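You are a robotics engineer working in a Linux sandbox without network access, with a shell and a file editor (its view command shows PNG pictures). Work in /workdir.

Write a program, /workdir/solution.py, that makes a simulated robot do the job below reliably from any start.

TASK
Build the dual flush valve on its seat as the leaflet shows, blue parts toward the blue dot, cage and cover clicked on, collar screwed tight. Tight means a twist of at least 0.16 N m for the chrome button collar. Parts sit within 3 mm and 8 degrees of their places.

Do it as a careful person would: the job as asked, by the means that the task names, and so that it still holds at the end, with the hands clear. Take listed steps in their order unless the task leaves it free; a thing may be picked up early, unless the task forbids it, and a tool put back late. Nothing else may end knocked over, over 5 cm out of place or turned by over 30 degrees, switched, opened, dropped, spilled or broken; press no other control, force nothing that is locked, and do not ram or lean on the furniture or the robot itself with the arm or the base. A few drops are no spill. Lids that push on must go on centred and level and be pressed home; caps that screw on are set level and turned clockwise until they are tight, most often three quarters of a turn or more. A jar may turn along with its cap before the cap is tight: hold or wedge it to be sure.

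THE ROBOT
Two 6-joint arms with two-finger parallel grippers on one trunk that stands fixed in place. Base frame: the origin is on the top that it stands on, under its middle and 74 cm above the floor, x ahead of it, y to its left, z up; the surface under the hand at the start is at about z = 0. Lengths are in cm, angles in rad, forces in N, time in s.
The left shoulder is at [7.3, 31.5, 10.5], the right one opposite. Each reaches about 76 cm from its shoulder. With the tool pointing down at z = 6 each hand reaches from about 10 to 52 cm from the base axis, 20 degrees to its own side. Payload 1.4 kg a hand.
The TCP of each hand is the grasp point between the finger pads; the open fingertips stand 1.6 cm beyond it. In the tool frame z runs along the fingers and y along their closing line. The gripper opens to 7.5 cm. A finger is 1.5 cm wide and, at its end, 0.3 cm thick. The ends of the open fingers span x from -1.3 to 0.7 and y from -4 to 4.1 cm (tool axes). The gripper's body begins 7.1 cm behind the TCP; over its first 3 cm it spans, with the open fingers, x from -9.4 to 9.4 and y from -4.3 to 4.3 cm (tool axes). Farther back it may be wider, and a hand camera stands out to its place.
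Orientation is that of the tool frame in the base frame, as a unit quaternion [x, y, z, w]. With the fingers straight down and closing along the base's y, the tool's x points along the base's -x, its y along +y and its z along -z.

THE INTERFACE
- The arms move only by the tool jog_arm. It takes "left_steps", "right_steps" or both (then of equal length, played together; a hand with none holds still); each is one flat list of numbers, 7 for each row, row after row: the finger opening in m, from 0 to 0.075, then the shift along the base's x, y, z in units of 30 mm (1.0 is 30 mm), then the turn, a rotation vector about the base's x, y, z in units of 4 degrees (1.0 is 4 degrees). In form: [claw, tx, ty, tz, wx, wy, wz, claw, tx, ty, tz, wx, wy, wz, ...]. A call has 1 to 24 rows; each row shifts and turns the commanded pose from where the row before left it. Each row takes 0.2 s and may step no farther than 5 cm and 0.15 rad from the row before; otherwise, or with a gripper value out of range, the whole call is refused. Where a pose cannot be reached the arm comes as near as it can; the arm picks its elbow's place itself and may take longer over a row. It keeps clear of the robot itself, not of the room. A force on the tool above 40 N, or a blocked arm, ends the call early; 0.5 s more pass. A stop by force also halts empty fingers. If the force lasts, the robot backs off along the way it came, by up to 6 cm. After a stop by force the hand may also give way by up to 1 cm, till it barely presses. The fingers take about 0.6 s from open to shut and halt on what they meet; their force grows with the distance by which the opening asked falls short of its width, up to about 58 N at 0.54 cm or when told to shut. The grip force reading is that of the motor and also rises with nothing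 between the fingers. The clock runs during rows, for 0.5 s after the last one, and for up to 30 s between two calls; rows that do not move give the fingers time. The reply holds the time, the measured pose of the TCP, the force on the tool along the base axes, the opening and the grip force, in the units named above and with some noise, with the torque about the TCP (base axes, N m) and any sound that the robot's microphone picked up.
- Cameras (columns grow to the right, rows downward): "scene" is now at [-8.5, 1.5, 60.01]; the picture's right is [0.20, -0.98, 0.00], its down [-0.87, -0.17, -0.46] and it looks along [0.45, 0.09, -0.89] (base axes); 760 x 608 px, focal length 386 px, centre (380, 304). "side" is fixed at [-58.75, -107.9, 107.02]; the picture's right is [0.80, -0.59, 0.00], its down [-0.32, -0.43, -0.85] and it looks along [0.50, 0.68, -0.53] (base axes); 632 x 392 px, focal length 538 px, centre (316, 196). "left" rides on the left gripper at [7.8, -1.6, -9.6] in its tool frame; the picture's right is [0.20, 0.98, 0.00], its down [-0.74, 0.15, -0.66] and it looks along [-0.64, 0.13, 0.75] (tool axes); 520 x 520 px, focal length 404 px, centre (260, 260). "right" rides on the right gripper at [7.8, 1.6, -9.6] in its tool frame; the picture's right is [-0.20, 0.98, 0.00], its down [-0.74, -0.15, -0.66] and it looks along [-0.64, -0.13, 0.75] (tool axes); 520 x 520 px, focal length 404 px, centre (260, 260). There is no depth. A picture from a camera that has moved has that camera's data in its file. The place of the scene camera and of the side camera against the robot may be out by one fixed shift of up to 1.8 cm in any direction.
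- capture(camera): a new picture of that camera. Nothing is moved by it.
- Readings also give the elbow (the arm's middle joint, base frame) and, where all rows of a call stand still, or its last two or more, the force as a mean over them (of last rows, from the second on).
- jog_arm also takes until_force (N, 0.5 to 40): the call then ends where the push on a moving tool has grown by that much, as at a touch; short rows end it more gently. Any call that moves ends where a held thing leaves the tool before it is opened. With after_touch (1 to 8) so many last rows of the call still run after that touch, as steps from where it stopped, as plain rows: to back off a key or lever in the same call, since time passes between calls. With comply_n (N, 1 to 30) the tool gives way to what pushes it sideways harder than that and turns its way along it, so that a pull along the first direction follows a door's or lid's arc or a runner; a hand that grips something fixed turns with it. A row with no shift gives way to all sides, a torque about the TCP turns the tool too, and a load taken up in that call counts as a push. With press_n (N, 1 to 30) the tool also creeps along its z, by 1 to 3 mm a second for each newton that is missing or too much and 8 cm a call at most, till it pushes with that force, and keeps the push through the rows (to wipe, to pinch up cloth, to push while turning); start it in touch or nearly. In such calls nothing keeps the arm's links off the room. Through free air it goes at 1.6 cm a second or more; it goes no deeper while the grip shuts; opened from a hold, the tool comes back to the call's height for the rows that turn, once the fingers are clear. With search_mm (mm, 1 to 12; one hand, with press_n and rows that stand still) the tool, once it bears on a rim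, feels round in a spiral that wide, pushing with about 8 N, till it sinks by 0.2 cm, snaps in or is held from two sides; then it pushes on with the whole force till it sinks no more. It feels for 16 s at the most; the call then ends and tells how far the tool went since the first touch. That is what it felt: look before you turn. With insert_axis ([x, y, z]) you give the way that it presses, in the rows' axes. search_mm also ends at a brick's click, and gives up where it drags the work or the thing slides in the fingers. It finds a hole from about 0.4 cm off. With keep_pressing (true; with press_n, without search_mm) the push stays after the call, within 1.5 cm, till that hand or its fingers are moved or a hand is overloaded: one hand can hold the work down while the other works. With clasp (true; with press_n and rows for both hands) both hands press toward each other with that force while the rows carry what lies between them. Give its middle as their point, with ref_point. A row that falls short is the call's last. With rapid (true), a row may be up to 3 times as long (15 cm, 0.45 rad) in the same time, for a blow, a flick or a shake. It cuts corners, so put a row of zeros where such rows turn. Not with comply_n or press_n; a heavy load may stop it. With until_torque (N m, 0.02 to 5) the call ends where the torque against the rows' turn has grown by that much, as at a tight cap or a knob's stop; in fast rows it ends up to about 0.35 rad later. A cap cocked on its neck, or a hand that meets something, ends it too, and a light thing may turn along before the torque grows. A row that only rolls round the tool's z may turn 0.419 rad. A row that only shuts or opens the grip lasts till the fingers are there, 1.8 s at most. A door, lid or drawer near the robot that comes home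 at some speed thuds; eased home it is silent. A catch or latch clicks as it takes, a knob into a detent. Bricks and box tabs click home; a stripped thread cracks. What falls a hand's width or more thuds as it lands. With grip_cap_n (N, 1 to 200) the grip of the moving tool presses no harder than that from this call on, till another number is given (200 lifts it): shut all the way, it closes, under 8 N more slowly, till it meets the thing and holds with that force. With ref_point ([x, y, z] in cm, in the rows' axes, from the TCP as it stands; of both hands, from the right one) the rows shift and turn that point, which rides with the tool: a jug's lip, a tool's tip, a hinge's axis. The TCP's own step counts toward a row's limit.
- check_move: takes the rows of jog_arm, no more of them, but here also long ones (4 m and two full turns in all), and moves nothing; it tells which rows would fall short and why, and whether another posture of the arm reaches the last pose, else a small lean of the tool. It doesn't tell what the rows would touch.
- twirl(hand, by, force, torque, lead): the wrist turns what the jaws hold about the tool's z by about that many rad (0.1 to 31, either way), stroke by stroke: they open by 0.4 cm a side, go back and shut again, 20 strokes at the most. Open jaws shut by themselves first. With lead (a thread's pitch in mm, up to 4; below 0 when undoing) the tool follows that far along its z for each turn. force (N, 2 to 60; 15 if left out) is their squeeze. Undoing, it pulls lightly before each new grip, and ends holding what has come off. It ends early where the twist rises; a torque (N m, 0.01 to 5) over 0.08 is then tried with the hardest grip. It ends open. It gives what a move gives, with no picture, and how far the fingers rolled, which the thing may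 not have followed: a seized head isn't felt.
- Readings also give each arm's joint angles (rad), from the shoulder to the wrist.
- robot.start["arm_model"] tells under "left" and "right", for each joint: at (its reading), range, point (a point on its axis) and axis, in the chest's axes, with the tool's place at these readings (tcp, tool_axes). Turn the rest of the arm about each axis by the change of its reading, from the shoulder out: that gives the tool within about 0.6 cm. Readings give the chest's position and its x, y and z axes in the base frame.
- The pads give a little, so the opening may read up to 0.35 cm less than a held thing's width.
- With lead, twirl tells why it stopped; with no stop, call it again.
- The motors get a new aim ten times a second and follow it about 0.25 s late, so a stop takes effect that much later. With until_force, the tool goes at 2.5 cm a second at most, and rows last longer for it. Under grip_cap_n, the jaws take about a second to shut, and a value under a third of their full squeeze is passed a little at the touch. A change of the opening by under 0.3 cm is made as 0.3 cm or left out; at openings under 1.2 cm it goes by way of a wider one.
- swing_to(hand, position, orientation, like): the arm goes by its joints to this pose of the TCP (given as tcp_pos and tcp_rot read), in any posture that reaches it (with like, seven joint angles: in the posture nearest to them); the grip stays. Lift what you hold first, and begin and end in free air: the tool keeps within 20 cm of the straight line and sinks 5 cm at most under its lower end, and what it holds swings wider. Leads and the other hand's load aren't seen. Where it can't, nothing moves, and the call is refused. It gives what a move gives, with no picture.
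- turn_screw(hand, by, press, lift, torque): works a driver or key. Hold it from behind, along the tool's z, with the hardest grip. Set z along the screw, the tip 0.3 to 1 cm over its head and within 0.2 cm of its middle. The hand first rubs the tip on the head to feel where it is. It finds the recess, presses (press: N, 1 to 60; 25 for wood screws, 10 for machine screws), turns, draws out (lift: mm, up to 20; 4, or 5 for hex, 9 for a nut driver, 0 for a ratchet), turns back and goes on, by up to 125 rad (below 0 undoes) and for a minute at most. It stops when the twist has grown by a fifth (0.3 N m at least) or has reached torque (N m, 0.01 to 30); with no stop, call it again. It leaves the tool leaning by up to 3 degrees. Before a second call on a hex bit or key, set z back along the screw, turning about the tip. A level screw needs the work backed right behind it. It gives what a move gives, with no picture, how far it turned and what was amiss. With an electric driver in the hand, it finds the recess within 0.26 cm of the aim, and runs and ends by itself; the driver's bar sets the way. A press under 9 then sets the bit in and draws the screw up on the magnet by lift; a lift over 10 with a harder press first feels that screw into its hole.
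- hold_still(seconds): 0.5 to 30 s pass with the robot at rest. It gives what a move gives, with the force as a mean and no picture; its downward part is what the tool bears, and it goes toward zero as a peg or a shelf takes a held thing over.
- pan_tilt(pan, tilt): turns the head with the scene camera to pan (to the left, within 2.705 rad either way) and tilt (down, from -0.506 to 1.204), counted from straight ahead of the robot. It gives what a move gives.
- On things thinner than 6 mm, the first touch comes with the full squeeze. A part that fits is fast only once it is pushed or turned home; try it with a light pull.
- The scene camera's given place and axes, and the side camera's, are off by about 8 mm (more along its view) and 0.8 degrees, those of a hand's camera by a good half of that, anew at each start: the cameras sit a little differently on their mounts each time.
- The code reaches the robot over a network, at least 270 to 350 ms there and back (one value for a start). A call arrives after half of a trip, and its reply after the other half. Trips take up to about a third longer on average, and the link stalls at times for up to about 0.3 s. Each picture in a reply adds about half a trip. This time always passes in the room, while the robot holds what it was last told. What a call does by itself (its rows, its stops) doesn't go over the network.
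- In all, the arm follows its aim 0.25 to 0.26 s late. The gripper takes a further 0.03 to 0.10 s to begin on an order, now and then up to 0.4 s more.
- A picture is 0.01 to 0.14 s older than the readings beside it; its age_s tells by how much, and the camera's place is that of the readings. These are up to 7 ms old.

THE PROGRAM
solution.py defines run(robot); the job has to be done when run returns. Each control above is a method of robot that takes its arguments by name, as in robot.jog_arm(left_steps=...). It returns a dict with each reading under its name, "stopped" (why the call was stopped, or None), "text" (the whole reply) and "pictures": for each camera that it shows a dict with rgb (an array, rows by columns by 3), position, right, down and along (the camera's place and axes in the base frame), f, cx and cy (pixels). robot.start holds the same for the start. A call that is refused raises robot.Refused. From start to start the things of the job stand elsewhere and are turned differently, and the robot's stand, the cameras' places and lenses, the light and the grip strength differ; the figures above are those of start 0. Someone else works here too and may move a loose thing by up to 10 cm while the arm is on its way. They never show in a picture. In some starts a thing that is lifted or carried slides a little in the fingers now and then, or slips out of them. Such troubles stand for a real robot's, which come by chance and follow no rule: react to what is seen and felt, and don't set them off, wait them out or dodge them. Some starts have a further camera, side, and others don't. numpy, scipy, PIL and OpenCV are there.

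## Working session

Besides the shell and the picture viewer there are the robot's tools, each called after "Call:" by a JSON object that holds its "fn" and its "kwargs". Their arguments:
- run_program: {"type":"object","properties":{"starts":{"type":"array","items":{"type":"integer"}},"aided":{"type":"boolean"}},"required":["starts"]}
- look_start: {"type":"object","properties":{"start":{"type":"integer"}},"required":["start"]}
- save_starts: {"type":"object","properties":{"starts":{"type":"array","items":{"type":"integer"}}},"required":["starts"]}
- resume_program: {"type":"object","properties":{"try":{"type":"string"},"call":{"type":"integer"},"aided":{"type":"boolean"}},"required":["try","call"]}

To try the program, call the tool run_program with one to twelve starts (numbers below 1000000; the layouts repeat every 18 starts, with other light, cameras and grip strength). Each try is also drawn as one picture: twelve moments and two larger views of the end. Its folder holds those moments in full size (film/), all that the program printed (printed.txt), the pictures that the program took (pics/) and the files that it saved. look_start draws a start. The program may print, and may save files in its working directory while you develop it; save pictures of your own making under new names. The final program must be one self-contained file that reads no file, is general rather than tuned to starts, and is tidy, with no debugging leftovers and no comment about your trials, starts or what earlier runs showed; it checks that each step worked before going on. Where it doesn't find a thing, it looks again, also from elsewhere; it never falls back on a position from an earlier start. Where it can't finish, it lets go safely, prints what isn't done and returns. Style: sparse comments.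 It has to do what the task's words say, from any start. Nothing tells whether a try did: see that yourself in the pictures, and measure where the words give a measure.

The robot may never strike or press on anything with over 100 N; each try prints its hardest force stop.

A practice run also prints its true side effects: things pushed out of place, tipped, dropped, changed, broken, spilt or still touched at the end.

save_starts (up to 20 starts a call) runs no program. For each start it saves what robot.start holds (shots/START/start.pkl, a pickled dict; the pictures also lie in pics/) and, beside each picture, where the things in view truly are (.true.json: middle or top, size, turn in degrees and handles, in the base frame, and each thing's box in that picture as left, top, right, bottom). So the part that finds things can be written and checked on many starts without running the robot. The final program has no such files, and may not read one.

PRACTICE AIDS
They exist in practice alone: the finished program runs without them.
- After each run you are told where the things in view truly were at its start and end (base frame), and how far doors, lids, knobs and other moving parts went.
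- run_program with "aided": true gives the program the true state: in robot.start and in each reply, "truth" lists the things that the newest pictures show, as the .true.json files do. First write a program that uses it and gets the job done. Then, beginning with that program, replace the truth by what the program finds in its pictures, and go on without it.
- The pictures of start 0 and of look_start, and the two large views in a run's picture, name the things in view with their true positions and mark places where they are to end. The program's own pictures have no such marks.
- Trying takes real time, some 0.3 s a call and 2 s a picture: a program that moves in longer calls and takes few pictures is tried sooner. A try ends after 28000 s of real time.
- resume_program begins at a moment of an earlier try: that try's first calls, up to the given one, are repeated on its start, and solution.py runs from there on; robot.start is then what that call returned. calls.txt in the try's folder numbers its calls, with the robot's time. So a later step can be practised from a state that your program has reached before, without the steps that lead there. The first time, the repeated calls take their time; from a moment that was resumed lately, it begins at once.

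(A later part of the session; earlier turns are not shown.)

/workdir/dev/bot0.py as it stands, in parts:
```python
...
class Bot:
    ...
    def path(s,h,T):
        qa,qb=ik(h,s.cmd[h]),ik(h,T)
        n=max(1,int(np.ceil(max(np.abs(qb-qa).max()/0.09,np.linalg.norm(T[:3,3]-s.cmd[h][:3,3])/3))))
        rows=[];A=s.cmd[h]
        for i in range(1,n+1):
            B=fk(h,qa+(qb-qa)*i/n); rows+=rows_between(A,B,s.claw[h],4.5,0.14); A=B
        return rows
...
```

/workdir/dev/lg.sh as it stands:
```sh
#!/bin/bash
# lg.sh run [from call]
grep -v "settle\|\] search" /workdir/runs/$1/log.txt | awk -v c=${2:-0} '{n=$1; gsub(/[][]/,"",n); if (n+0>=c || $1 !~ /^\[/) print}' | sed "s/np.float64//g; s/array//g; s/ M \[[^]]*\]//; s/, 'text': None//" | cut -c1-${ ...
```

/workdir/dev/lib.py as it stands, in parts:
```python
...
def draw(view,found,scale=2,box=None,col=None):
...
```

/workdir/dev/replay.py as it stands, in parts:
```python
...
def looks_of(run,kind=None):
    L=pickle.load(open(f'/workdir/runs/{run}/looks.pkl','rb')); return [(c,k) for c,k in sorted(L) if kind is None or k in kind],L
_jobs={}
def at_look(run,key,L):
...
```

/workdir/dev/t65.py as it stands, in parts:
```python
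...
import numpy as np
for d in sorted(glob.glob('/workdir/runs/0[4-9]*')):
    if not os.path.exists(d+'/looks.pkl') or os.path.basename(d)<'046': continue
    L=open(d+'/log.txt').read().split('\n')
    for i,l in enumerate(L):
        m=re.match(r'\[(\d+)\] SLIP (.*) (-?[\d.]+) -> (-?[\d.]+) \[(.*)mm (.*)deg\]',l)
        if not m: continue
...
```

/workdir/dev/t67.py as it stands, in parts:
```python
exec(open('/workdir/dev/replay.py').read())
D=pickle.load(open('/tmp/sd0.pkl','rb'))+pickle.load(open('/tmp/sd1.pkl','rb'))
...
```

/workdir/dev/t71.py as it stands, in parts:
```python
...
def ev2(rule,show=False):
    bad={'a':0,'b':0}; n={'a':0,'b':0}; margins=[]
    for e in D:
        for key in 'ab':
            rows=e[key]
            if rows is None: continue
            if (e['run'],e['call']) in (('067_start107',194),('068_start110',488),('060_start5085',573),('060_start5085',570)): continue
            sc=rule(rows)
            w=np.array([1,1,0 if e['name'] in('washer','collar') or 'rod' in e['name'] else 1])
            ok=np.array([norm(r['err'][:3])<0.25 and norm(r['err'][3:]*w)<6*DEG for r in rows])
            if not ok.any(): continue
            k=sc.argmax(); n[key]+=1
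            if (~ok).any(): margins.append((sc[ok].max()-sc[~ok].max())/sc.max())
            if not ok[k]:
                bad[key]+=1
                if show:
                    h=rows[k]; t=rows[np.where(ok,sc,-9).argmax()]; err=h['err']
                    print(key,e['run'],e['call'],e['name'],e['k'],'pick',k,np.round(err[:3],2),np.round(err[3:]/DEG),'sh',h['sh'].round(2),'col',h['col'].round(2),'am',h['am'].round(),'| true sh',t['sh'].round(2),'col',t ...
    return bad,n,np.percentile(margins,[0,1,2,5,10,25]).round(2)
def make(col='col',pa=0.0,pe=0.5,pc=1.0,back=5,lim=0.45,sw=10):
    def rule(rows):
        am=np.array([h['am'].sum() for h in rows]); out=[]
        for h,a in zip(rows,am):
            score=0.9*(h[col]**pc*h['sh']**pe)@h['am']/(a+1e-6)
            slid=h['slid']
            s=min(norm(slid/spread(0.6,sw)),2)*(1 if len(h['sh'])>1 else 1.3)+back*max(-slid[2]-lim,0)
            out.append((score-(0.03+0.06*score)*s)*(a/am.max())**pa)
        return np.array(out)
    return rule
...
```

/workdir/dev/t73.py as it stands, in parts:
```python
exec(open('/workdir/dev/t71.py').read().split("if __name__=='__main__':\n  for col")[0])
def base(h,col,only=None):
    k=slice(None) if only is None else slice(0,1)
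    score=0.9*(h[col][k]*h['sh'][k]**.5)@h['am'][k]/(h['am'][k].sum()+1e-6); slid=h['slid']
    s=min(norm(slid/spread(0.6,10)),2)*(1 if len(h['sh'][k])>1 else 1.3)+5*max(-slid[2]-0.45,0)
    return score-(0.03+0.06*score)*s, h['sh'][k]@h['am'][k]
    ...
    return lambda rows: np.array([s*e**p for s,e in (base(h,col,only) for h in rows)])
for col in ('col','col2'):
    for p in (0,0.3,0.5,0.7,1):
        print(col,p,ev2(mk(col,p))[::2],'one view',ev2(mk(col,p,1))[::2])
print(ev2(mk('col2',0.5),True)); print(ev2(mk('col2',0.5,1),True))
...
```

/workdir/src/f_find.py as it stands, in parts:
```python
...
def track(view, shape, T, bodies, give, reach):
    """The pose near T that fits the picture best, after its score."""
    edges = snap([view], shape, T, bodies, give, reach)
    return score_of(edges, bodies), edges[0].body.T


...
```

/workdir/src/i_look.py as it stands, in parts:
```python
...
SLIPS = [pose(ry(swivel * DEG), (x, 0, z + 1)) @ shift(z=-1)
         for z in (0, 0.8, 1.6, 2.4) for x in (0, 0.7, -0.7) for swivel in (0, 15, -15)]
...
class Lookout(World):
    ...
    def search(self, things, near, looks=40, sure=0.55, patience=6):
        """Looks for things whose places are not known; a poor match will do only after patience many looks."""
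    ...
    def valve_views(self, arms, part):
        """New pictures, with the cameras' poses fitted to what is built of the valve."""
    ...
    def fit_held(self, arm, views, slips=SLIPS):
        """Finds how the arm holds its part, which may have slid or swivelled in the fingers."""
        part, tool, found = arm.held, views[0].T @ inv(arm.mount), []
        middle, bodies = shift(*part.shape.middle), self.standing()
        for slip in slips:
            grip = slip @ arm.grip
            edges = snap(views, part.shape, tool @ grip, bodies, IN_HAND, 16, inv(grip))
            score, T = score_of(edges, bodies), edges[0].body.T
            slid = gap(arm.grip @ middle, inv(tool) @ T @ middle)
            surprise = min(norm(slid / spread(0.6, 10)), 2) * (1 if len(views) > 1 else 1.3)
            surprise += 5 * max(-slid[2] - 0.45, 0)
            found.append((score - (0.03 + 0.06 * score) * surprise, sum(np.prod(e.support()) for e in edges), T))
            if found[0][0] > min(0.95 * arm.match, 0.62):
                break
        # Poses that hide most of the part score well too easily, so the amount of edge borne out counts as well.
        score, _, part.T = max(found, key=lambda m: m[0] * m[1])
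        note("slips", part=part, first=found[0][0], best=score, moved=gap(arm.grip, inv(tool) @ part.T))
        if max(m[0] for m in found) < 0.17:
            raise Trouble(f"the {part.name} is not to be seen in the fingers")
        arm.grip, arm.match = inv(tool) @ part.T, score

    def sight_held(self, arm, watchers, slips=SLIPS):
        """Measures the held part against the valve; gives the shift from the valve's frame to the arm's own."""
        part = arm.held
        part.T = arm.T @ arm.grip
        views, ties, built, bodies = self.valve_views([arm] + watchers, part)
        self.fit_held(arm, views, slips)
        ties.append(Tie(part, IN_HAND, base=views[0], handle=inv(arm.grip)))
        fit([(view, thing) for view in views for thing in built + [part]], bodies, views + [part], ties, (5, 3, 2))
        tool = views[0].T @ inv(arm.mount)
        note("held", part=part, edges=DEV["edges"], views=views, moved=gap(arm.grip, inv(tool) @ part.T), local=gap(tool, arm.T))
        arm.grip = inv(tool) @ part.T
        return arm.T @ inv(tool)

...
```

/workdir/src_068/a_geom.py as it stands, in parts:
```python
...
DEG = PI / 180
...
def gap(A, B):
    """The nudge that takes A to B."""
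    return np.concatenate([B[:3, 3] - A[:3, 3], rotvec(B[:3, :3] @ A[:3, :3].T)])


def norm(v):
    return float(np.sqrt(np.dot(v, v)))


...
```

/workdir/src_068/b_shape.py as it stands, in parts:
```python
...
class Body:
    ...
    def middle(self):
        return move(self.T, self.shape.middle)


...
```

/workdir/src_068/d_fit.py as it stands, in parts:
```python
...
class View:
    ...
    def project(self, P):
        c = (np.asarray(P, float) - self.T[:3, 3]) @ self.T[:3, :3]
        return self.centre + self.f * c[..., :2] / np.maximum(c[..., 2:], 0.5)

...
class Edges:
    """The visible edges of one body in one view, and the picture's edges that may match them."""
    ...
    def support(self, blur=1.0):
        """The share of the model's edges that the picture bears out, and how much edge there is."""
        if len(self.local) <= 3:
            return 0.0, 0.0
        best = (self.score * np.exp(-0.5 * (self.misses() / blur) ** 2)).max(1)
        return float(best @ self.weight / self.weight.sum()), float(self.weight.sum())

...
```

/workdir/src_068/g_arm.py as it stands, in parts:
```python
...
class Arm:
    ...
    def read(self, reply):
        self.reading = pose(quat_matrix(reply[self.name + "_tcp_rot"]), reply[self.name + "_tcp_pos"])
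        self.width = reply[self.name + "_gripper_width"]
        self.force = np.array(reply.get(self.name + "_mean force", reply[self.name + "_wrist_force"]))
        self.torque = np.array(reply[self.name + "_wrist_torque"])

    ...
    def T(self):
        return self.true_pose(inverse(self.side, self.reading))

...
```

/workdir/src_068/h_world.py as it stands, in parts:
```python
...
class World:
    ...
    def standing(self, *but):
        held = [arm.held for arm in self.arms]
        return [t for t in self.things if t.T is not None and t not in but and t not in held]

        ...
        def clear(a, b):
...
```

```bash
cd /workdir; sed -i 's/\bsnap(views/lock_on(views/; s/= snap(\[view\]/= lock_on([view]/' src/f_find.py src/i_look.py; grep -n "lock_on\|snap" src/*.py; python3 dev/build.py; cat > dev/t74.py <<'E'
exec(open('/workdir/dev/replay.py').read())
import re
half=int(sys.argv[1]); n=0
for d in sorted(glob.glob('/workdir/runs/0[4-9]*')):
    run=os.path.basename(d)
    if not os.path.exists(d+'/looks.pkl') or run<'050': continue
    lines=open(d+'/log.txt').read().split('\n')
    for i,l in enumerate(lines):
        m=re.match(r'\[(\d+)\] SLIP (.*) (-?[\d.]+) -> (-?[\d.]+) \[(.*)mm (.*)deg\]',l)
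        if not m: continue
        t=np.array(m[5].split(),float); r=np.array(m[6].split(),float)
        if not (np.linalg.norm(t)>6 or np.linalg.norm(r)>7): continue
        n+=1
        if n%2!=half: continue
        try:
            keys,L=looks_of(run,['sight_held']); key=[k for k in keys if int(m[1])-3<=k[0]<int(m[1])]
            if not key: continue
            key=key[-1]
            job,a=at_look(run,key,L); arm=a[0]; part=arm.held
            if len(a)>2: continue
            part.T=arm.T@arm.grip; before=arm.grip
            views=job.valve_views([arm]+a[1],part)[0]
            job.fit_held(arm,views)
            g=gap(before,arm.grip)
            print(run,key[0],part.name,len(views),'old',m[4],t.round(),r.round(),'new',round(arm.match,2),(g[:3]*10).round(),(g[3:]/DEG).round(),'' if norm(g[:3]*10-t)<2.5 and norm(g[3:]/DEG-r)<5 else 'DIFF',flush=True)
        except Exception as e: print(run,m[1],repr(e))
    _jobs.clear()
E
(python3 dev/t74.py 0 > /tmp/l0 2>&1 &  python3 dev/t74.py 1 > /tmp/l1 2>&1; wait); sort /tmp/l0 /tmp/l1 | cut -c1-170
```

```text
src/f_find.py:156:def lock_on(views, shape, T, bodies, give, reach, handle=None):
src/f_find.py:166:    edges = lock_on([view], shape, T, bodies, give, reach)
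src/g_arm.py:21:    """The robot, with a count of the catches that it has heard snap shut and not pop open again."""
src/g_arm.py:33:            self.clicks += heard.count("snap") - heard.count("pop")
src/i_look.py:305:            edges = lock_on(views, part.shape, tool @ grip, bodies, IN_HAND, 16, inv(grip))
2900 lines
050_start53 334 collar 2 old 0.46 [ 5.  0. 14.] [-0. -0.  0.] new 0.41 [ 5.  0. 14.] [-0. -1.  0.] 
050_start59 250 blue float 1 old 0.44 [ 4. -0. 10.] [-0. -1.  0.] new 0.39 [ 4. -0. 10.] [-0. -1.  0.] 
052_start66 502 green button 1 old 0.28 [ 6.  0. -9.] [-1. 21. -0.] new 0.28 [ 0.  0. -1.] [-0. -0.  1.] DIFF
052_start66 504 green button 1 old 0.20 [-7. -1. -9.] [ 0. -8. -1.] new 0.23 [-15.  -2.  -0.] [ 0. -8. -1.] DIFF
052_start66 506 green button 1 old 0.53 [-11.  -3. -10.] [ 0. -7. -1.] new 0.39 [-12.  -1.   1.] [-1.  4. -0.] DIFF
052_start66 510 green button 1 old 0.46 [-2.  2.  2.] [-0. 11. -0.] new 0.35 [-10.   2.  -0.] [ 2. 16. -2.] DIFF
052_start68 125 cage 2 old 0.44 [ 2.  1. 27.] [ 1. -4.  3.] new 0.42 [ 2.  1. 27.] [ 1. -4.  3.] 
052_start73 158 cage 2 old 0.45 [ 6.  0. 18.] [-0. -0. -1.] new 0.42 [ 6.  0. 18.] [-0. -0. -1.] 
053_start82 487 green button 2 old 0.33 [ 5.  0. -0.] [-0. 21.  0.] new 0.35 [-1.  0.  2.] [-0.  1. -1.] DIFF
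053_start84 110 lift tube 2 old 0.50 [ 4. -0. 15.] [0. 0. 0.] new 0.47 [ 4. -0. 15.] [0. 0. 0.] 
060_start5085 570 green button 2 old 0.28 [ 4. -0.  3.] [-0. 12.  1.] new 0.34 [ 3. -1.  5.] [ 1. 13. -1.] 
060_start5085 573 green button 2 old 0.34 [4. 0. 1.] [ 0. 11. -1.] new 0.22 [-4.  0. -0.] [ -2. -13.  -2.] DIFF
067_start107 194 blue float 2 old 0.46 [ 4. -0. 21.] [ 1.  0. -0.] new 0.46 [ 4. -1. 21.] [ 1.  0. -0.] 
067_start108 63 washer 2 old 0.58 [-1.  0.  1.] [ 2. -2.  7.] new 0.58 [-1.  0.  1.] [ 2. -2.  7.] 
068_start110 481 blue button 2 old 0.25 [-0.  0. -5.] [ 1. 21. -1.] new 0.28 [-1. -0.  2.] [1. 1. 1.] DIFF
068_start110 488 blue button 2 old 0.23 [-10.   2.  -4.] [-0. 13.  2.] new 0.11 [-1. -0.  7.] [  0. -22.   1.] DIFF
```

```bash
cd /workdir; dev/lg.sh 060_start5085 560 150 | head -30; cat > dev/t70.py <<'E'
exec(open('/workdir/dev/replay.py').read())
ims=[]
for run,call in (('060_start5085',570),('060_start5085',573)):
    keys,L=looks_of(run,['sight_held'])
    key=[k for k in keys if k[0]==call][0]
    job,a=at_look(run,key,L); arm=a[0]; part=arm.held
    part.T=arm.T@arm.grip; g=arm.grip
    views=job.valve_views([arm]+a[1],part)[0]
    for sl in (SLIPS[:1],SLIPS):
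      arm.grip=g; arm.match=1
      try: job.fit_held(arm,views,sl)
      except Trouble as t: print(t)
      for v in views:
        e=Edges(v,part,job.standing()+[part]); e.search(2.5); print(np.round(e.support(),2))
        c=v.project(part.middle()).astype(int); r=int(3.6*v.f/norm(part.middle()-v.T[:3,3]))
        box=(c[0]-r,c[1]-r,c[0]+r,c[1]+r)
        ims.append(cv2.resize(draw(v,[e],3,box=box),(400,400)))
cv2.imwrite('/workdir/v/a.jpg',np.vstack([np.hstack(ims[k:k+4]) for k in range(0,len(ims),4)]))
E
python3 dev/t70.py
```

```text
[561]   reach {'crept': ([ 0.,  0., -0.])} [0.2 1.8 0.7mm 0.4 -0.5 0.4deg] F [-0.3  0.9  0.6] w 4.21
[562]   gripped {}  F [-0.17 -0.17  0.53] w 1.9
[572] SLIP green button 0.20 -> 0.28 [3.7 -0.1 3.3mm -0.1 11.8 0.9deg]
[572] held green button own 0.21/41 0.14/40 base 0.69/28 0.63/69 grip [-0.6 0.0 0.5mm 0.4 -0.5 0.4deg] local [1.4 2.3 0.7mm 0.1 -0.3 -0.5deg]
[572]   hover green button [-4.2 9.0 5.7mm 0.1 12.2 -0.3deg]
[575] SLIP green button 0.20 -> 0.34 [3.9 0.2 1.0mm 0.1 11.4 -1.1deg]
[575] held green button own 0.37/27 0.17/28 base 0.48/22 0.66/69 grip [-0.5 -0.3 -0.6mm 0.2 -2.8 -0.7deg] local [0.9 0.6 1.3mm 0.4 -0.3 -0.6deg]
[575]   hover green button [0.0 0.3 -9.3mm -2.3 8.7 0.4deg]
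[578] SLIP green button 0.28 -> 0.29 [-2.3 0.3 1.2mm -0.4 -2.9 0.5deg]
[578] held green button own 0.41/26 0.17/34 base 0.65/69 grip [-0.2 -0.0 -1.7mm -0.8 -3.2 0.2deg] local [-0.0 0.6 1.3mm -0.0 0.1 -0.2deg]
[578]   hover green button [0.9 -0.4 0.3mm 2.1 -6.2 0.3deg]
[580] SLIP green button 0.19 -> 0.29 [0.0 0.0 0.1mm 0.2 -0.0 -0.4deg]
[580] held green button own 0.22/43 0.16/33 base 0.65/69 grip [-0.8 -0.0 -0.4mm -0.2 -2.8 0.2deg] local [0.2 0.7 1.2mm 0.0 0.2 -0.2deg]
[580]   hover green button [1.0 -9.4 14.8mm 2.0 -9.0 0.4deg]
[585] VIEW [0.24, 0.48] [-2.4 -2.6 0.3mm -0.4 0.6 0.2deg]
[585] SLIP green button 0.22 -> 0.31 [1.3 0.0 1.8mm 0.9 5.6 -0.8deg]
[585] held green button own 0.34/31 0.20/29 base 0.48/50 0.64/69 grip [0.5 -0.3 -1.4mm 0.8 -1.3 -1.0deg] local [2.1 1.9 1.3mm 0.4 -0.7 -0.3deg]
[585]   hover green button [-2.9 -1.3 -2.1mm -2.7 5.0 -0.6deg]
[593] VIEW [0.32, 0.42] [-2.4 -2.7 0.1mm -0.6 0.5 0.3deg]
[593] SLIP green button 0.29 -> 0.29 [-0.3 0.1 0.4mm -1.1 -0.2 0.4deg]
[593] held green button own 0.30/24 0.18/34 base 0.35/30 0.64/69 grip [-0.0 0.2 0.1mm -0.4 0.3 0.7deg] local [2.3 1.8 1.1mm 0.7 -0.2 -0.5deg]
[593]   hover green button [0.4 0.7 -0.4mm 1.6 -0.3 1.0deg]
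[596] VIEW [0.38, 0.42] [-1.6 -1.9 -2.8mm 0.6 -0.6 0.1deg]
[596] SLIP green button 0.29 -> 0.29 [0.4 0.0 -1.3mm -0.3 -0.4 0.2deg]
[596] held green button own 0.31/25 0.15/35 base 0.15/30 0.65/69 grip [0.0 0.0 0.0mm 0.1 0.0 0.2deg] local [2.0 1.8 1.3mm 0.1 0.0 -0.3deg]
[596]   hover green button [-1.2 0.1 0.2mm 1.0 -0.8 -0.1deg]
[601] VIEW [0.25, 0.46] [-3.1 -2.2 -0.5mm -0.6 0.3 0.0deg]
[601] held green button own 0.40/31 0.15/41 base 0.42/40 0.64/69 grip [1.7 -0.1 0.6mm 0.3 5.6 -0.6deg] local [2.8 1.9 1.4mm 0.6 -0.3 -0.1deg]
[601]   hover green button [-1.3 -0.5 -3.5mm -1.9 8.7 -1.0deg]
[606] SLIP green button 0.27 -> 0.28 [-1.3 0.0 0.4mm 0.0 -3.3 -0.3deg]
[ 0.36 45.78]
[ 0.13 43.39]
[ 0.38 20.54]
[ 0.17 34.86]
[ 0.26 43.29]
[ 0.27 30.86]
[ 0.38 44.83]
[ 0.32 30.85]
```

View /workdir/v/a.jpg

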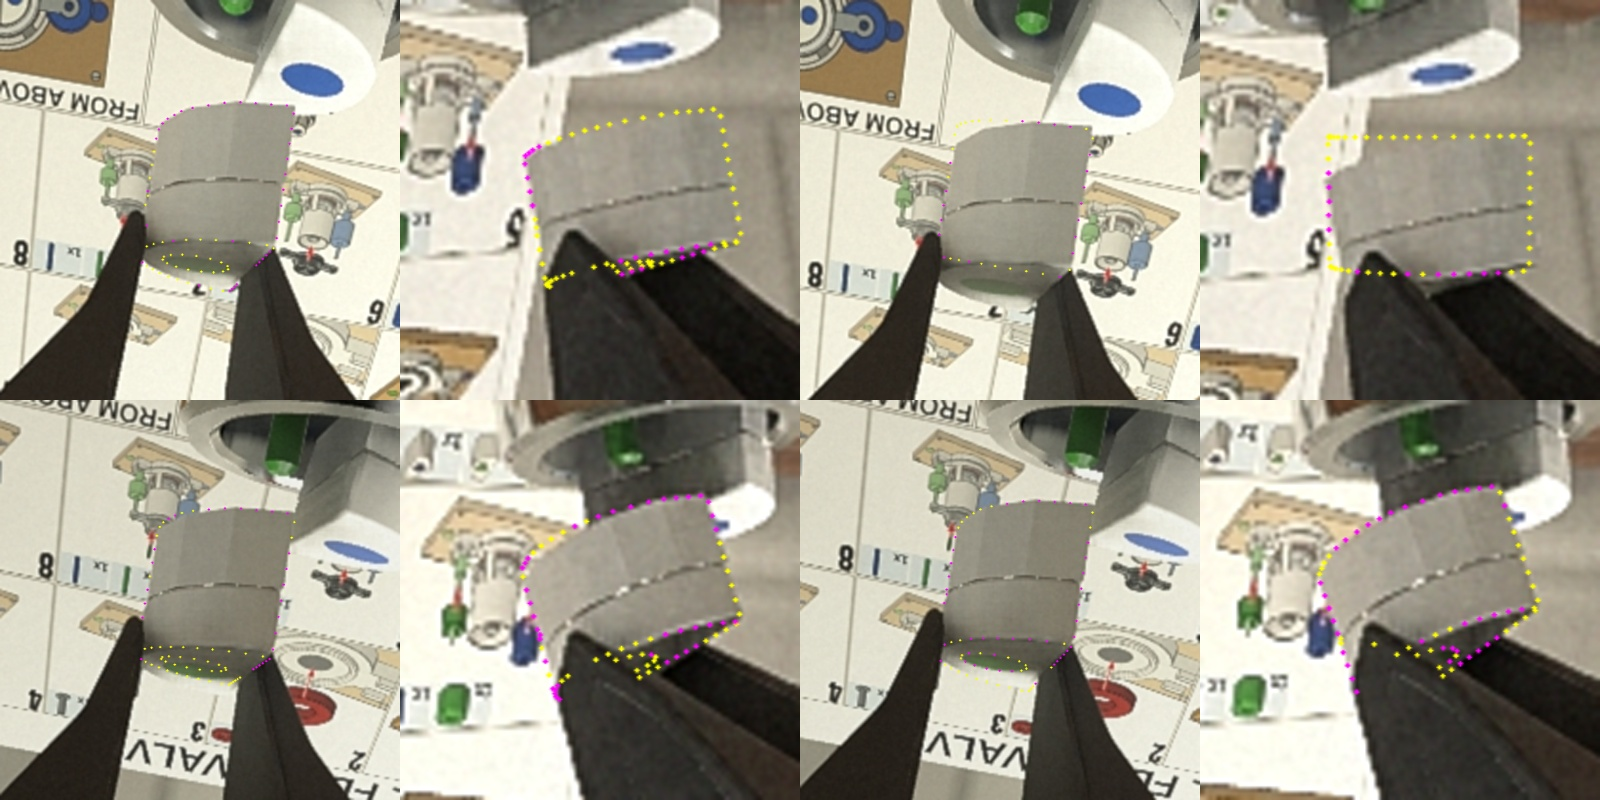

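```bash
cd /workdir; cat > dev/t75.py <<'E'
exec(open('/workdir/dev/t73.py').read().split("for col in ('col','col2'):\n    for p")[0].replace("",""))
src=open('/workdir/dev/t71.py').read().split("def make(")[0].split("\n",1)[1].replace(",('060_start5085',570)","")
exec(src)
def mk2(col,p,gate,only=None):
    def rule(rows):
        s,e=np.array([base(h,col,only) for h in rows]).T
        return s*e**p*(e>=gate*e[0])
    return rule
for col in ('col','col2'):
    for p in (0.5,1,1.5,2,3):
      for gate in (0,0.9,1):
        print(col,p,gate,ev2(mk2(col,p,gate))[::2],'one view',ev2(mk2(col,p,gate,1))[0])
E
python3 dev/t75.py
```

```text
col 0.5 0 ({'a': 1, 'b': 2}, array([-0.32,  0.05,  0.06,  0.12,  0.15,  0.29])) one view {'a': 16, 'b': 25}
col 0.5 0.9 ({'a': 0, 'b': 1}, array([-0.32,  0.06,  0.08,  0.13,  0.21,  0.47])) one view {'a': 11, 'b': 21}
col 0.5 1 ({'a': 0, 'b': 1}, array([-0.32,  0.06,  0.09,  0.15,  0.28,  0.53])) one view {'a': 10, 'b': 21}
col 1 0 ({'a': 1, 'b': 1}, array([-0.21,  0.09,  0.13,  0.18,  0.23,  0.4 ])) one view {'a': 10, 'b': 21}
col 1 0.9 ({'a': 0, 'b': 1}, array([-0.21,  0.09,  0.15,  0.2 ,  0.3 ,  0.61])) one view {'a': 10, 'b': 19}
col 1 1 ({'a': 0, 'b': 1}, array([-0.21,  0.11,  0.15,  0.22,  0.38,  0.67])) one view {'a': 10, 'b': 19}
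col 1.5 0 ({'a': 0, 'b': 1}, array([-0.09,  0.12,  0.17,  0.23,  0.29,  0.48])) one view {'a': 11, 'b': 17}
col 1.5 0.9 ({'a': 0, 'b': 1}, array([-0.09,  0.12,  0.17,  0.24,  0.39,  0.71])) one view {'a': 11, 'b': 15}
col 1.5 1 ({'a': 0, 'b': 1}, array([-0.09,  0.13,  0.21,  0.28,  0.47,  0.76])) one view {'a': 11, 'b': 15}
col 2 0 ({'a': 0, 'b': 0}, array([0.02, 0.14, 0.19, 0.28, 0.34, 0.55])) one view {'a': 11, 'b': 16}
col 2 0.9 ({'a': 0, 'b': 0}, array([0.02, 0.14, 0.19, 0.29, 0.47, 0.78])) one view {'a': 11, 'b': 14}
col 2 1 ({'a': 0, 'b': 0}, array([0.02, 0.16, 0.23, 0.32, 0.54, 0.83])) one view {'a': 11, 'b': 14}
col 3 0 ({'a': 0, 'b': 1}, array([-0.  ,  0.18,  0.23,  0.35,  0.44,  0.67])) one view {'a': 11, 'b': 10}
col 3 0.9 ({'a': 0, 'b': 1}, array([-0.  ,  0.18,  0.23,  0.36,  0.58,  0.88])) one view {'a': 11, 'b': 10}
col 3 1 ({'a': 0, 'b': 1}, array([-0.  ,  0.21,  0.29,  0.42,  0.66,  0.91])) one view {'a': 11, 'b': 11}
col2 0.5 0 ({'a': 1, 'b': 1}, array([-0.22,  0.07,  0.1 ,  0.13,  0.17,  0.3 ])) one view {'a': 15, 'b': 18}
col2 0.5 0.9 ({'a': 0, 'b': 1}, array([-0.22,  0.09,  0.11,  0.14,  0.24,  0.48])) one view {'a': 11, 'b': 17}
col2 0.5 1 ({'a': 0, 'b': 1}, array([-0.22,  0.09,  0.12,  0.17,  0.29,  0.55])) one view {'a': 10, 'b': 17}
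col2 1 0 ({'a': 0, 'b': 1}, array([-0.09,  0.1 ,  0.13,  0.19,  0.24,  0.4 ])) one view {'a': 10, 'b': 17}
col2 1 0.9 ({'a': 0, 'b': 1}, array([-0.09,  0.1 ,  0.15,  0.2 ,  0.32,  0.61])) one view {'a': 10, 'b': 16}
col2 1 1 ({'a': 0, 'b': 1}, array([-0.09,  0.11,  0.16,  0.22,  0.39,  0.68])) one view {'a': 10, 'b': 16}
col2 1.5 0 ({'a': 0, 'b': 0}, array([0.04, 0.12, 0.17, 0.24, 0.29, 0.48])) one view {'a': 11, 'b': 12}
col2 1.5 0.9 ({'a': 0, 'b': 0}, array([0.04, 0.12, 0.17, 0.25, 0.4 , 0.71])) one view {'a': 11, 'b': 12}
col2 1.5 1 ({'a': 0, 'b': 0}, array([0.04, 0.13, 0.21, 0.29, 0.47, 0.77])) one view {'a': 11, 'b': 13}
col2 2 0 ({'a': 0, 'b': 0}, array([0.03, 0.16, 0.19, 0.28, 0.35, 0.56])) one view {'a': 11, 'b': 11}
col2 2 0.9 ({'a': 0, 'b': 0}, array([0.03, 0.16, 0.19, 0.29, 0.47, 0.79])) one view {'a': 11, 'b': 11}
col2 2 1 ({'a': 0, 'b': 0}, array([0.03, 0.17, 0.23, 0.34, 0.55, 0.83])) one view {'a': 11, 'b': 12}
col2 3 0 ({'a': 0, 'b': 0}, array([0.  , 0.19, 0.23, 0.36, 0.44, 0.68])) one view {'a': 11, 'b': 10}
col2 3 0.9 ({'a': 0, 'b': 0}, array([0.  , 0.19, 0.23, 0.37, 0.58, 0.88])) one view {'a': 11, 'b': 10}
col2 3 1 ({'a': 0, 'b': 0}, array([0.  , 0.21, 0.3 , 0.43, 0.66, 0.91])) one view {'a': 11, 'b': 11}
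```

```bash
cd /workdir; sed -i 's/key=lambda m: m\[0\] \* m\[1\])/key=lambda m: m[0] * m[1] ** 2)/; s/so the amount of edge borne out counts as well\./so the amount of edge borne out counts for more./' src/i_look.py; grep -n "m\[1\] \*\* 2" -B1 src/i_look.py; python3 dev/build.py; cp -r src src_069
```

```text
313-        # Poses that hide most of the part score well too easily, so the amount of edge borne out counts for more.
314:        score, _, part.T = max(found, key=lambda m: m[0] * m[1] ** 2)
2900 lines
```

Call:
{"fn": "run_program", "kwargs": {"starts": [110,122,123,124,125,126,127,128,129,130,131,132]}}

```text
start 110: the program ran to its end; ended at 1533 s after 585 calls; force stops 0; side effects: none; picture: runs/069_start110/film.png
truly, at the start (base frame, cm): red valve washer middle [21.7, -11.9, 0.5], turned -60.0 degrees; grey lift tube middle [40.4, 26.6, 3.9], turned 131.0 degrees; blue float middle [34.4, 18.3, 2.1], turned -161.0 degrees; green float middle [47.6, -25.3, 1.3], turned -23.0 degrees; blue push rod middle [27.3, -24.6, 2.5], turned -90.0 degrees; blue dotted button middle [25.2, 11.6, 1.1], turned 111.0 degrees; green push rod middle [27.3, -28.8, 2.5], turned -90.0 degrees; green dotted button middle [47.7, -9.5, 1.1], turned -178.0 degrees; valve cage middle [20.4, -43.2, 3.1], turned 108.0 degrees; grey valve cover middle [44.8, 13.5, 1.2], turned 109.0 degrees; chrome button collar middle [36.2, -19.9, 1.7], turned 6.0 degrees; valve leaflet middle [61.8, -4.5, 13.3], turned -91.0 degrees
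truly, at the end (base frame, cm): red valve washer middle [33.3, -3.3, 2.9], turned -60.0 degrees; grey lift tube middle [33.3, -3.3, 6.7], turned 87.0 degrees; blue float middle [33.4, 1.8, 7.5], turned 135.0 degrees; green float middle [33.4, -8.2, 6.7], turned -141.0 degrees; blue push rod middle [33.3, -2.2, 14.0], turned -58.0 degrees; blue dotted button middle [33.3, -2.1, 15.8], turned 90.0 degrees; green push rod middle [33.3, -4.2, 14.0], turned -76.0 degrees; green dotted button middle [33.3, -4.2, 15.8], turned -89.0 degrees; valve cage middle [33.3, -3.2, 7.6], turned -90.0 degrees; grey valve cover middle [33.3, -3.2, 12.4], turned 90.0 degrees; chrome button collar middle [33.3, -3.2, 13.8], turned 38.0 degrees
Trying again: the blue float is not to be seen in the fingers
Trying again: the right arm stopped short (the green float slipped out)
The valve is built.

start 122: the program ran to its end; ended at 1388 s after 530 calls; force stops 0; side effects: none; picture: runs/069_start122/film.png
truly, at the start (base frame, cm): red valve washer middle [33.4, -2.6, 0.5], turned 0.0 degrees; grey lift tube middle [41.4, 39.6, 3.9], turned -12.0 degrees; blue float middle [19.1, 17.8, 2.1], turned 89.0 degrees; green float middle [45.1, -18.9, 1.3], turned 133.0 degrees; blue dotted button middle [23.0, 7.8, 1.1], turned -130.0 degrees; green dotted button middle [15.5, -2.7, 1.1], turned -163.0 degrees; valve cage middle [16.2, -15.3, 3.1], turned 174.0 degrees; grey valve cover middle [26.2, 32.5, 1.2], turned 91.0 degrees; chrome button collar middle [38.0, -10.6, 1.7], turned -32.0 degrees; valve leaflet middle [63.0, 14.6, 13.3], turned -102.0 degrees
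truly, at the end (base frame, cm): red valve washer middle [33.3, 11.8, 2.9], turned 25.0 degrees; grey lift tube middle [33.3, 11.8, 6.7], turned -59.0 degrees; blue float middle [33.3, 16.8, 7.5], turned 32.0 degrees; green float middle [33.3, 6.8, 6.7], turned -159.0 degrees; blue dotted button middle [33.2, 12.7, 15.8], turned 89.0 degrees; green dotted button middle [33.3, 10.6, 15.8], turned -91.0 degrees; valve cage middle [33.3, 11.8, 7.6], turned -90.0 degrees; grey valve cover middle [33.3, 11.8, 12.4], turned 90.0 degrees; chrome button collar middle [33.3, 11.8, 13.8], turned -15.0 degrees
The valve is built.

start 123: the program ran to its end; ended at 1393 s after 528 calls; force stops 0; side effects: none; picture: runs/069_start123/film.png
truly, at the start (base frame, cm): red valve washer middle [39.9, 6.7, 0.5], turned 164.0 degrees; grey lift tube middle [16.4, 18.3, 3.9], turned -126.0 degrees; blue float middle [21.6, 34.6, 2.1], turned -135.0 degrees; green float middle [37.2, 20.2, 1.3], turned -174.0 degrees; blue dotted button middle [41.4, 41.8, 1.1], turned 62.0 degrees; green dotted button middle [9.7, -2.8, 1.1], turned 20.0 degrees; valve cage middle [50.8, -18.8, 3.1], turned -57.0 degrees; grey valve cover middle [25.1, 45.9, 1.2], turned 90.0 degrees; chrome button collar middle [35.6, -26.2, 1.7], turned 145.0 degrees; valve leaflet middle [57.0, 15.6, 13.3], turned -89.0 degrees
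truly, at the end (base frame, cm): red valve washer middle [28.3, 6.8, 2.9], turned 159.0 degrees; grey lift tube middle [28.3, 6.8, 6.7], turned -148.0 degrees; blue float middle [28.3, 11.8, 7.5], turned 83.0 degrees; green float middle [28.3, 1.7, 6.7], turned 128.0 degrees; blue dotted button middle [28.2, 7.7, 15.8], turned 90.0 degrees; green dotted button middle [28.2, 5.7, 15.8], turned -90.0 degrees; valve cage middle [28.3, 6.8, 7.6], turned -90.0 degrees; grey valve cover middle [28.3, 6.8, 12.4], turned 90.0 degrees; chrome button collar middle [28.3, 6.8, 13.8], turned -169.0 degrees
The valve is built.

start 124: the program ran to its end; ended at 1512 s after 600 calls; force stops 0; side effects: none; picture: runs/069_start124/film.png
truly, at the start (base frame, cm): red valve washer middle [11.3, 16.6, 0.5], turned 20.0 degrees; grey lift tube middle [45.0, -5.1, 3.9], turned -177.0 degrees; blue float middle [25.8, 4.6, 2.1], turned -96.0 degrees; green float middle [32.9, -39.5, 1.3], turned -27.0 degrees; blue dotted button middle [21.2, 11.6, 1.1], turned -25.0 degrees; green dotted button middle [53.6, -42.8, 1.1], turned 81.0 degrees; valve cage middle [16.2, -14.3, 3.1], turned 44.0 degrees; grey valve cover middle [35.0, 18.6, 1.2], turned 86.0 degrees; chrome button collar middle [51.7, -33.1, 1.7], turned 169.0 degrees; valve leaflet middle [63.9, -4.3, 13.3], turned -96.0 degrees
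truly, at the end (base frame, cm): red valve washer middle [33.3, -8.2, 2.9], turned -15.0 degrees; grey lift tube middle [33.3, -8.2, 6.7], turned -162.0 degrees; blue float middle [33.3, -3.1, 7.5], turned -82.0 degrees; green float middle [33.3, -13.2, 6.7], turned 75.0 degrees; blue dotted button middle [33.3, -7.2, 15.8], turned 91.0 degrees; green dotted button middle [33.2, -9.3, 15.8], turned -91.0 degrees; valve cage middle [33.3, -8.2, 7.6], turned -90.0 degrees; grey valve cover middle [33.3, -8.2, 12.4], turned 90.0 degrees; chrome button collar middle [33.3, -8.2, 13.8], turned -146.0 degrees
The valve is built.

start 125: the program ran to its end; ended at 1369 s after 525 calls; force stops 0; side effects: none; picture: runs/069_start125/film.png
truly, at the start (base frame, cm): red valve washer middle [15.7, 25.0, 0.5], turned 163.0 degrees; grey lift tube middle [26.2, 36.4, 3.9], turned -103.0 degrees; blue float middle [24.6, 8.0, 2.1], turned -61.0 degrees; green float middle [19.1, -5.6, 1.3], turned -131.0 degrees; blue dotted button middle [7.8, 51.4, 1.1], turned -10.0 degrees; green push rod middle [27.3, -3.8, 2.5], turned -90.0 degrees; green dotted button middle [15.6, 9.4, 1.1], turned -166.0 degrees; valve cage middle [45.4, -9.4, 3.1], turned 175.0 degrees; grey valve cover middle [40.8, 46.8, 1.2], turned -167.0 degrees; chrome button collar middle [45.4, 28.1, 1.7], turned 75.0 degrees; valve leaflet middle [62.9, 29.3, 13.3], turned -82.0 degrees
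truly, at the end (base frame, cm): red valve washer middle [33.3, 21.8, 2.9], turned 120.0 degrees; grey lift tube middle [33.3, 21.8, 6.7], turned -140.0 degrees; blue float middle [33.3, 26.8, 7.5], turned 175.0 degrees; green float middle [33.3, 16.8, 6.7], turned -133.0 degrees; blue dotted button middle [33.2, 22.8, 15.8], turned 89.0 degrees; green push rod middle [33.3, 20.8, 14.0], turned -31.0 degrees; green dotted button middle [33.2, 20.7, 15.8], turned -91.0 degrees; valve cage middle [33.3, 21.8, 7.6], turned -90.0 degrees; grey valve cover middle [33.3, 21.8, 12.4], turned 90.0 degrees; chrome button collar middle [33.3, 21.8, 13.8], turned 75.0 degrees
Trying again: the left arm stopped short (out of reach)
Trying again: the left arm stopped short (out of reach)
The valve is built.

start 126: the program ran to its end; ended at 1389 s after 529 calls; force stops 0; side effects: none; picture: runs/069_start126/film.png
truly, at the start (base frame, cm): red valve washer middle [21.2, 47.9, 0.5], turned -165.0 degrees; grey lift tube middle [39.7, 27.7, 3.9], turned 123.0 degrees; blue float middle [15.9, 6.0, 2.1], turned -40.0 degrees; green float middle [14.7, 19.5, 1.3], turned 11.0 degrees; blue push rod middle [22.3, -4.6, 2.5], turned -90.0 degrees; blue dotted button middle [20.5, 39.5, 1.1], turned 121.0 degrees; green push rod middle [22.3, -8.8, 2.5], turned -90.0 degrees; green dotted button middle [31.3, -0.9, 1.1], turned 161.0 degrees; valve cage middle [47.7, -20.1, 3.1], turned -129.0 degrees; grey valve cover middle [38.1, 49.5, 1.2], turned -151.0 degrees; chrome button collar middle [3.4, 10.0, 1.7], turned 144.0 degrees
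truly, at the end (base frame, cm): red valve washer middle [28.3, 16.8, 2.9], turned 78.0 degrees; grey lift tube middle [28.3, 16.8, 6.7], turned 94.0 degrees; blue float middle [28.3, 21.8, 7.5], turned -52.0 degrees; green float middle [28.3, 11.8, 6.7], turned -62.0 degrees; blue dotted button middle [28.3, 17.9, 15.8], turned 89.0 degrees; green dotted button middle [28.3, 15.8, 15.8], turned -90.0 degrees; valve cage middle [28.3, 16.8, 7.6], turned -90.0 degrees; grey valve cover middle [28.3, 16.8, 12.4], turned 90.0 degrees; chrome button collar middle [28.3, 16.8, 13.8], turned -126.0 degrees
The valve is built.

start 127: the program ran to its end; ended at 1538 s after 610 calls; force stops 0; side effects: none; picture: runs/069_start127/film.png
truly, at the start (base frame, cm): red valve washer middle [45.7, 23.4, 0.5], turned -30.0 degrees; grey lift tube middle [42.9, -26.7, 3.9], turned -148.0 degrees; blue float middle [30.4, 11.9, 2.1], turned -68.0 degrees; green float middle [16.8, -14.5, 1.3], turned -180.0 degrees; blue dotted button middle [31.3, 26.8, 1.1], turned 15.0 degrees; green dotted button middle [37.3, -44.9, 1.1], turned 162.0 degrees; valve cage middle [18.5, -47.2, 3.1], turned -4.0 degrees; grey valve cover middle [22.4, -2.0, 1.2], turned -92.0 degrees; chrome button collar middle [27.2, -22.2, 1.7], turned 109.0 degrees; valve leaflet middle [63.3, -16.0, 13.3], turned -92.0 degrees
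truly, at the end (base frame, cm): red valve washer middle [33.3, -8.2, 2.9], turned -86.0 degrees; grey lift tube middle [33.3, -8.1, 6.7], turned -120.0 degrees; blue float middle [33.3, -3.2, 7.5], turned -32.0 degrees; green float middle [33.3, -13.2, 6.7], turned -179.0 degrees; blue dotted button middle [33.2, -7.3, 15.8], turned 91.0 degrees; green dotted button middle [33.3, -9.3, 15.8], turned -89.0 degrees; valve cage middle [33.3, -8.2, 7.6], turned -90.0 degrees; grey valve cover middle [33.3, -8.2, 12.4], turned -90.0 degrees; chrome button collar middle [33.3, -8.2, 13.8], turned 129.0 degrees
Trying again: the right arm stopped short (the lift tube slipped out)
The valve is built.

start 128: the program ran to its end; ended at 1470 s after 577 calls; force stops 0; side effects: none; picture: runs/069_start128/film.png
truly, at the start (base frame, cm): red valve washer middle [21.7, -11.9, 0.5], turned -60.0 degrees; grey lift tube middle [40.4, 26.6, 3.9], turned 131.0 degrees; blue float middle [34.4, 18.3, 2.1], turned -161.0 degrees; green float middle [47.6, -25.3, 1.3], turned -23.0 degrees; blue push rod middle [27.3, -24.6, 2.5], turned -90.0 degrees; blue dotted button middle [25.2, 11.6, 1.1], turned 111.0 degrees; green push rod middle [27.3, -28.8, 2.5], turned -90.0 degrees; green dotted button middle [47.7, -9.5, 1.1], turned -178.0 degrees; valve cage middle [20.4, -43.2, 3.1], turned 108.0 degrees; grey valve cover middle [44.8, 13.5, 1.2], turned 109.0 degrees; chrome button collar middle [36.2, -19.9, 1.7], turned 6.0 degrees; valve leaflet middle [61.8, -4.5, 13.3], turned -91.0 degrees
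truly, at the end (base frame, cm): red valve washer middle [33.2, -3.2, 2.9], turned -64.0 degrees; grey lift tube middle [33.2, -3.2, 6.7], turned 88.0 degrees; blue float middle [33.2, 1.8, 7.5], turned 130.0 degrees; green float middle [33.3, -8.2, 6.7], turned 54.0 degrees; blue dotted button middle [33.3, -2.1, 15.8], turned 91.0 degrees; green dotted button middle [33.3, -4.2, 15.8], turned -89.0 degrees; valve cage middle [33.3, -3.2, 7.6], turned -90.0 degrees; grey valve cover middle [33.3, -3.2, 12.4], turned 90.0 degrees; chrome button collar middle [33.3, -3.2, 13.8], turned 53.0 degrees
The valve is built.

start 129: the program ran to its end; ended at 2200 s after 777 calls; force stops 0; side effects: none; picture: runs/069_start129/film.png
truly, at the start (base frame, cm): red valve washer middle [13.4, 19.7, 0.5], turned -130.0 degrees; grey lift tube middle [25.7, 31.4, 3.9], turned 112.0 degrees; blue float middle [20.4, 1.0, 2.1], turned -127.0 degrees; green float middle [47.5, -8.8, 1.3], turned -42.0 degrees; blue push rod middle [27.3, -29.6, 2.5], turned -90.0 degrees; blue dotted button middle [24.8, 9.3, 1.1], turned 151.0 degrees; green push rod middle [27.3, -33.8, 2.5], turned -90.0 degrees; green dotted button middle [20.8, -15.8, 1.1], turned -101.0 degrees; valve cage middle [42.5, -26.6, 3.1], turned -13.0 degrees; grey valve cover middle [41.0, 22.2, 1.2], turned -38.0 degrees; chrome button collar middle [50.4, -42.7, 1.7], turned -139.0 degrees; valve leaflet middle [63.0, -6.9, 13.3], turned -90.0 degrees
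truly, at the end (base frame, cm): red valve washer middle [33.3, -8.3, 2.9], turned -62.0 degrees; grey lift tube middle [33.3, -8.3, 6.7], turned 35.0 degrees; blue float middle [20.4, 1.0, 2.1], turned -127.0 degrees; green float middle [47.5, -8.8, 1.3], turned -42.0 degrees; blue push rod middle [27.3, -29.6, 2.5], turned -90.0 degrees; blue dotted button middle [24.8, 9.3, 1.1], turned 151.0 degrees; green push rod middle [27.3, -33.8, 2.5], turned -90.0 degrees; green dotted button middle [20.8, -15.8, 1.1], turned -101.0 degrees; valve cage middle [42.5, -26.6, 3.1], turned -13.0 degrees; grey valve cover middle [41.0, 22.2, 1.2], turned -38.0 degrees; chrome button collar middle [50.4, -42.7, 1.7], turned -139.0 degrees
Trying again: the cage was not found
Trying again: the cage was not found
Trying again: the cage was not found
Trying again: the cage was not found
Trying again: the cage was not found
Trying again: the cage was not found
Trying again: the cage was not found
Trying again: the cage was not found
Stopped: gave up on the cage. Not fitted: cage, blue float, green float, cover, blue push rod, green push rod, collar, blue button, green button.

start 130: the program ran to its end; ended at 1478 s after 577 calls; force stops 0; side effects: none; picture: runs/069_start130/film.png
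truly, at the start (base frame, cm): red valve washer middle [39.4, 15.2, 0.5], turned 16.0 degrees; grey lift tube middle [29.4, 29.9, 3.9], turned -75.0 degrees; blue float middle [36.9, 40.2, 2.1], turned 165.0 degrees; green float middle [37.9, -1.2, 1.3], turned -19.0 degrees; blue push rod middle [22.3, -14.6, 2.5], turned -90.0 degrees; blue dotted button middle [12.0, 20.7, 1.1], turned 13.0 degrees; green push rod middle [22.3, -18.8, 2.5], turned -90.0 degrees; green dotted button middle [14.7, -9.5, 1.1], turned 165.0 degrees; valve cage middle [33.3, -11.9, 3.1], turned -107.0 degrees; grey valve cover middle [9.9, 11.2, 1.2], turned -170.0 degrees; chrome button collar middle [28.6, -31.1, 1.7], turned 123.0 degrees; valve leaflet middle [56.7, -2.0, 13.3], turned -87.0 degrees
truly, at the end (base frame, cm): red valve washer middle [28.3, 6.8, 2.9], turned 65.0 degrees; grey lift tube middle [28.4, 6.7, 6.7], turned -115.0 degrees; blue float middle [28.3, 11.8, 7.5], turned 65.0 degrees; green float middle [28.3, 1.7, 6.7], turned -93.0 degrees; blue push rod middle [28.3, 7.8, 14.0], turned -58.0 degrees; blue dotted button middle [28.3, 7.9, 15.8], turned 88.0 degrees; green push rod middle [28.3, 5.8, 14.0], turned -81.0 degrees; green dotted button middle [28.3, 5.8, 15.8], turned -89.0 degrees; valve cage middle [28.3, 6.8, 7.6], turned -90.0 degrees; grey valve cover middle [28.3, 6.8, 12.4], turned -90.0 degrees; chrome button collar middle [28.3, 6.8, 13.8], turned -146.0 degrees
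The valve is built.

start 131: the program ran to its end; ended at 1485 s after 556 calls; force stops 0; side effects: none; picture: runs/069_start131/film.png
truly, at the start (base frame, cm): red valve washer middle [29.5, -8.3, 0.5], turned -32.0 degrees; grey lift tube middle [13.0, 3.7, 3.9], turned 140.0 degrees; blue float middle [40.3, 3.4, 2.1], turned 32.0 degrees; green float middle [4.9, 15.2, 1.3], turned 127.0 degrees; blue push rod middle [22.3, -14.6, 2.5], turned -90.0 degrees; blue dotted button middle [42.7, 19.6, 1.1], turned 2.0 degrees; green push rod middle [22.3, -18.8, 2.5], turned -90.0 degrees; green dotted button middle [37.2, -2.9, 1.1], turned 23.0 degrees; valve cage middle [34.4, -25.9, 3.1], turned 137.0 degrees; grey valve cover middle [29.2, 44.0, 1.2], turned -106.0 degrees; chrome button collar middle [9.1, -14.8, 1.7], turned 143.0 degrees; valve leaflet middle [57.0, 7.7, 13.3], turned -84.0 degrees
truly, at the end (base frame, cm): red valve washer middle [28.3, 6.8, 2.9], turned -19.0 degrees; grey lift tube middle [28.3, 6.8, 6.7], turned 174.0 degrees; blue float middle [28.3, 11.8, 7.5], turned 3.0 degrees; green float middle [28.3, 1.7, 6.7], turned 122.0 degrees; blue push rod middle [28.3, 7.8, 14.0], turned -58.0 degrees; blue dotted button middle [28.3, 7.8, 15.8], turned 91.0 degrees; green push rod middle [28.3, 5.8, 14.0], turned -60.0 degrees; green dotted button middle [28.3, 5.8, 15.8], turned -89.0 degrees; valve cage middle [28.3, 6.8, 7.6], turned -90.0 degrees; grey valve cover middle [28.3, 6.8, 12.4], turned 90.0 degrees; chrome button collar middle [28.3, 6.8, 13.8], turned 155.0 degrees
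Trying again: the collar is not where it was seen
The valve is built.

start 132: the program ran to its end; ended at 1475 s after 557 calls; force stops 0; side effects: none; picture: runs/069_start132/film.png
truly, at the start (base frame, cm): red valve washer middle [29.0, 48.7, 0.5], turned 17.0 degrees; grey lift tube middle [16.5, 39.5, 3.9], turned 96.0 degrees; blue float middle [16.4, 18.9, 2.1], turned -40.0 degrees; green float middle [15.0, 13.1, 1.3], turned 179.0 degrees; blue push rod middle [27.3, 0.4, 2.5], turned -90.0 degrees; blue dotted button middle [27.1, 42.1, 1.1], turned -93.0 degrees; green push rod middle [27.3, -3.8, 2.5], turned -90.0 degrees; green dotted button middle [10.8, 2.0, 1.1], turned 45.0 degrees; valve cage middle [15.8, -9.4, 3.1], turned 9.0 degrees; grey valve cover middle [48.0, 48.5, 1.2], turned -54.0 degrees; chrome button collar middle [41.8, -0.8, 1.7], turned 97.0 degrees
truly, at the end (base frame, cm): red valve washer middle [33.3, 21.8, 2.9], turned -39.0 degrees; grey lift tube middle [33.3, 21.8, 6.7], turned 7.0 degrees; blue float middle [33.4, 26.8, 7.5], turned 123.0 degrees; green float middle [33.3, 16.8, 6.7], turned 149.0 degrees; blue push rod middle [33.3, 22.8, 14.0], turned -49.0 degrees; blue dotted button middle [33.3, 22.8, 15.8], turned 87.0 degrees; green push rod middle [33.3, 20.8, 14.0], turned -13.0 degrees; green dotted button middle [33.2, 20.8, 15.8], turned -91.0 degrees; valve cage middle [33.3, 21.8, 7.6], turned -90.0 degrees; grey valve cover middle [33.3, 21.8, 12.4], turned -90.0 degrees; chrome button collar middle [33.3, 21.8, 13.8], turned 119.0 degrees
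Trying again: the right arm stopped short (the cage slipped out)
Trying again: the left arm stopped short (the blue button slipped out)
The valve is built.
```

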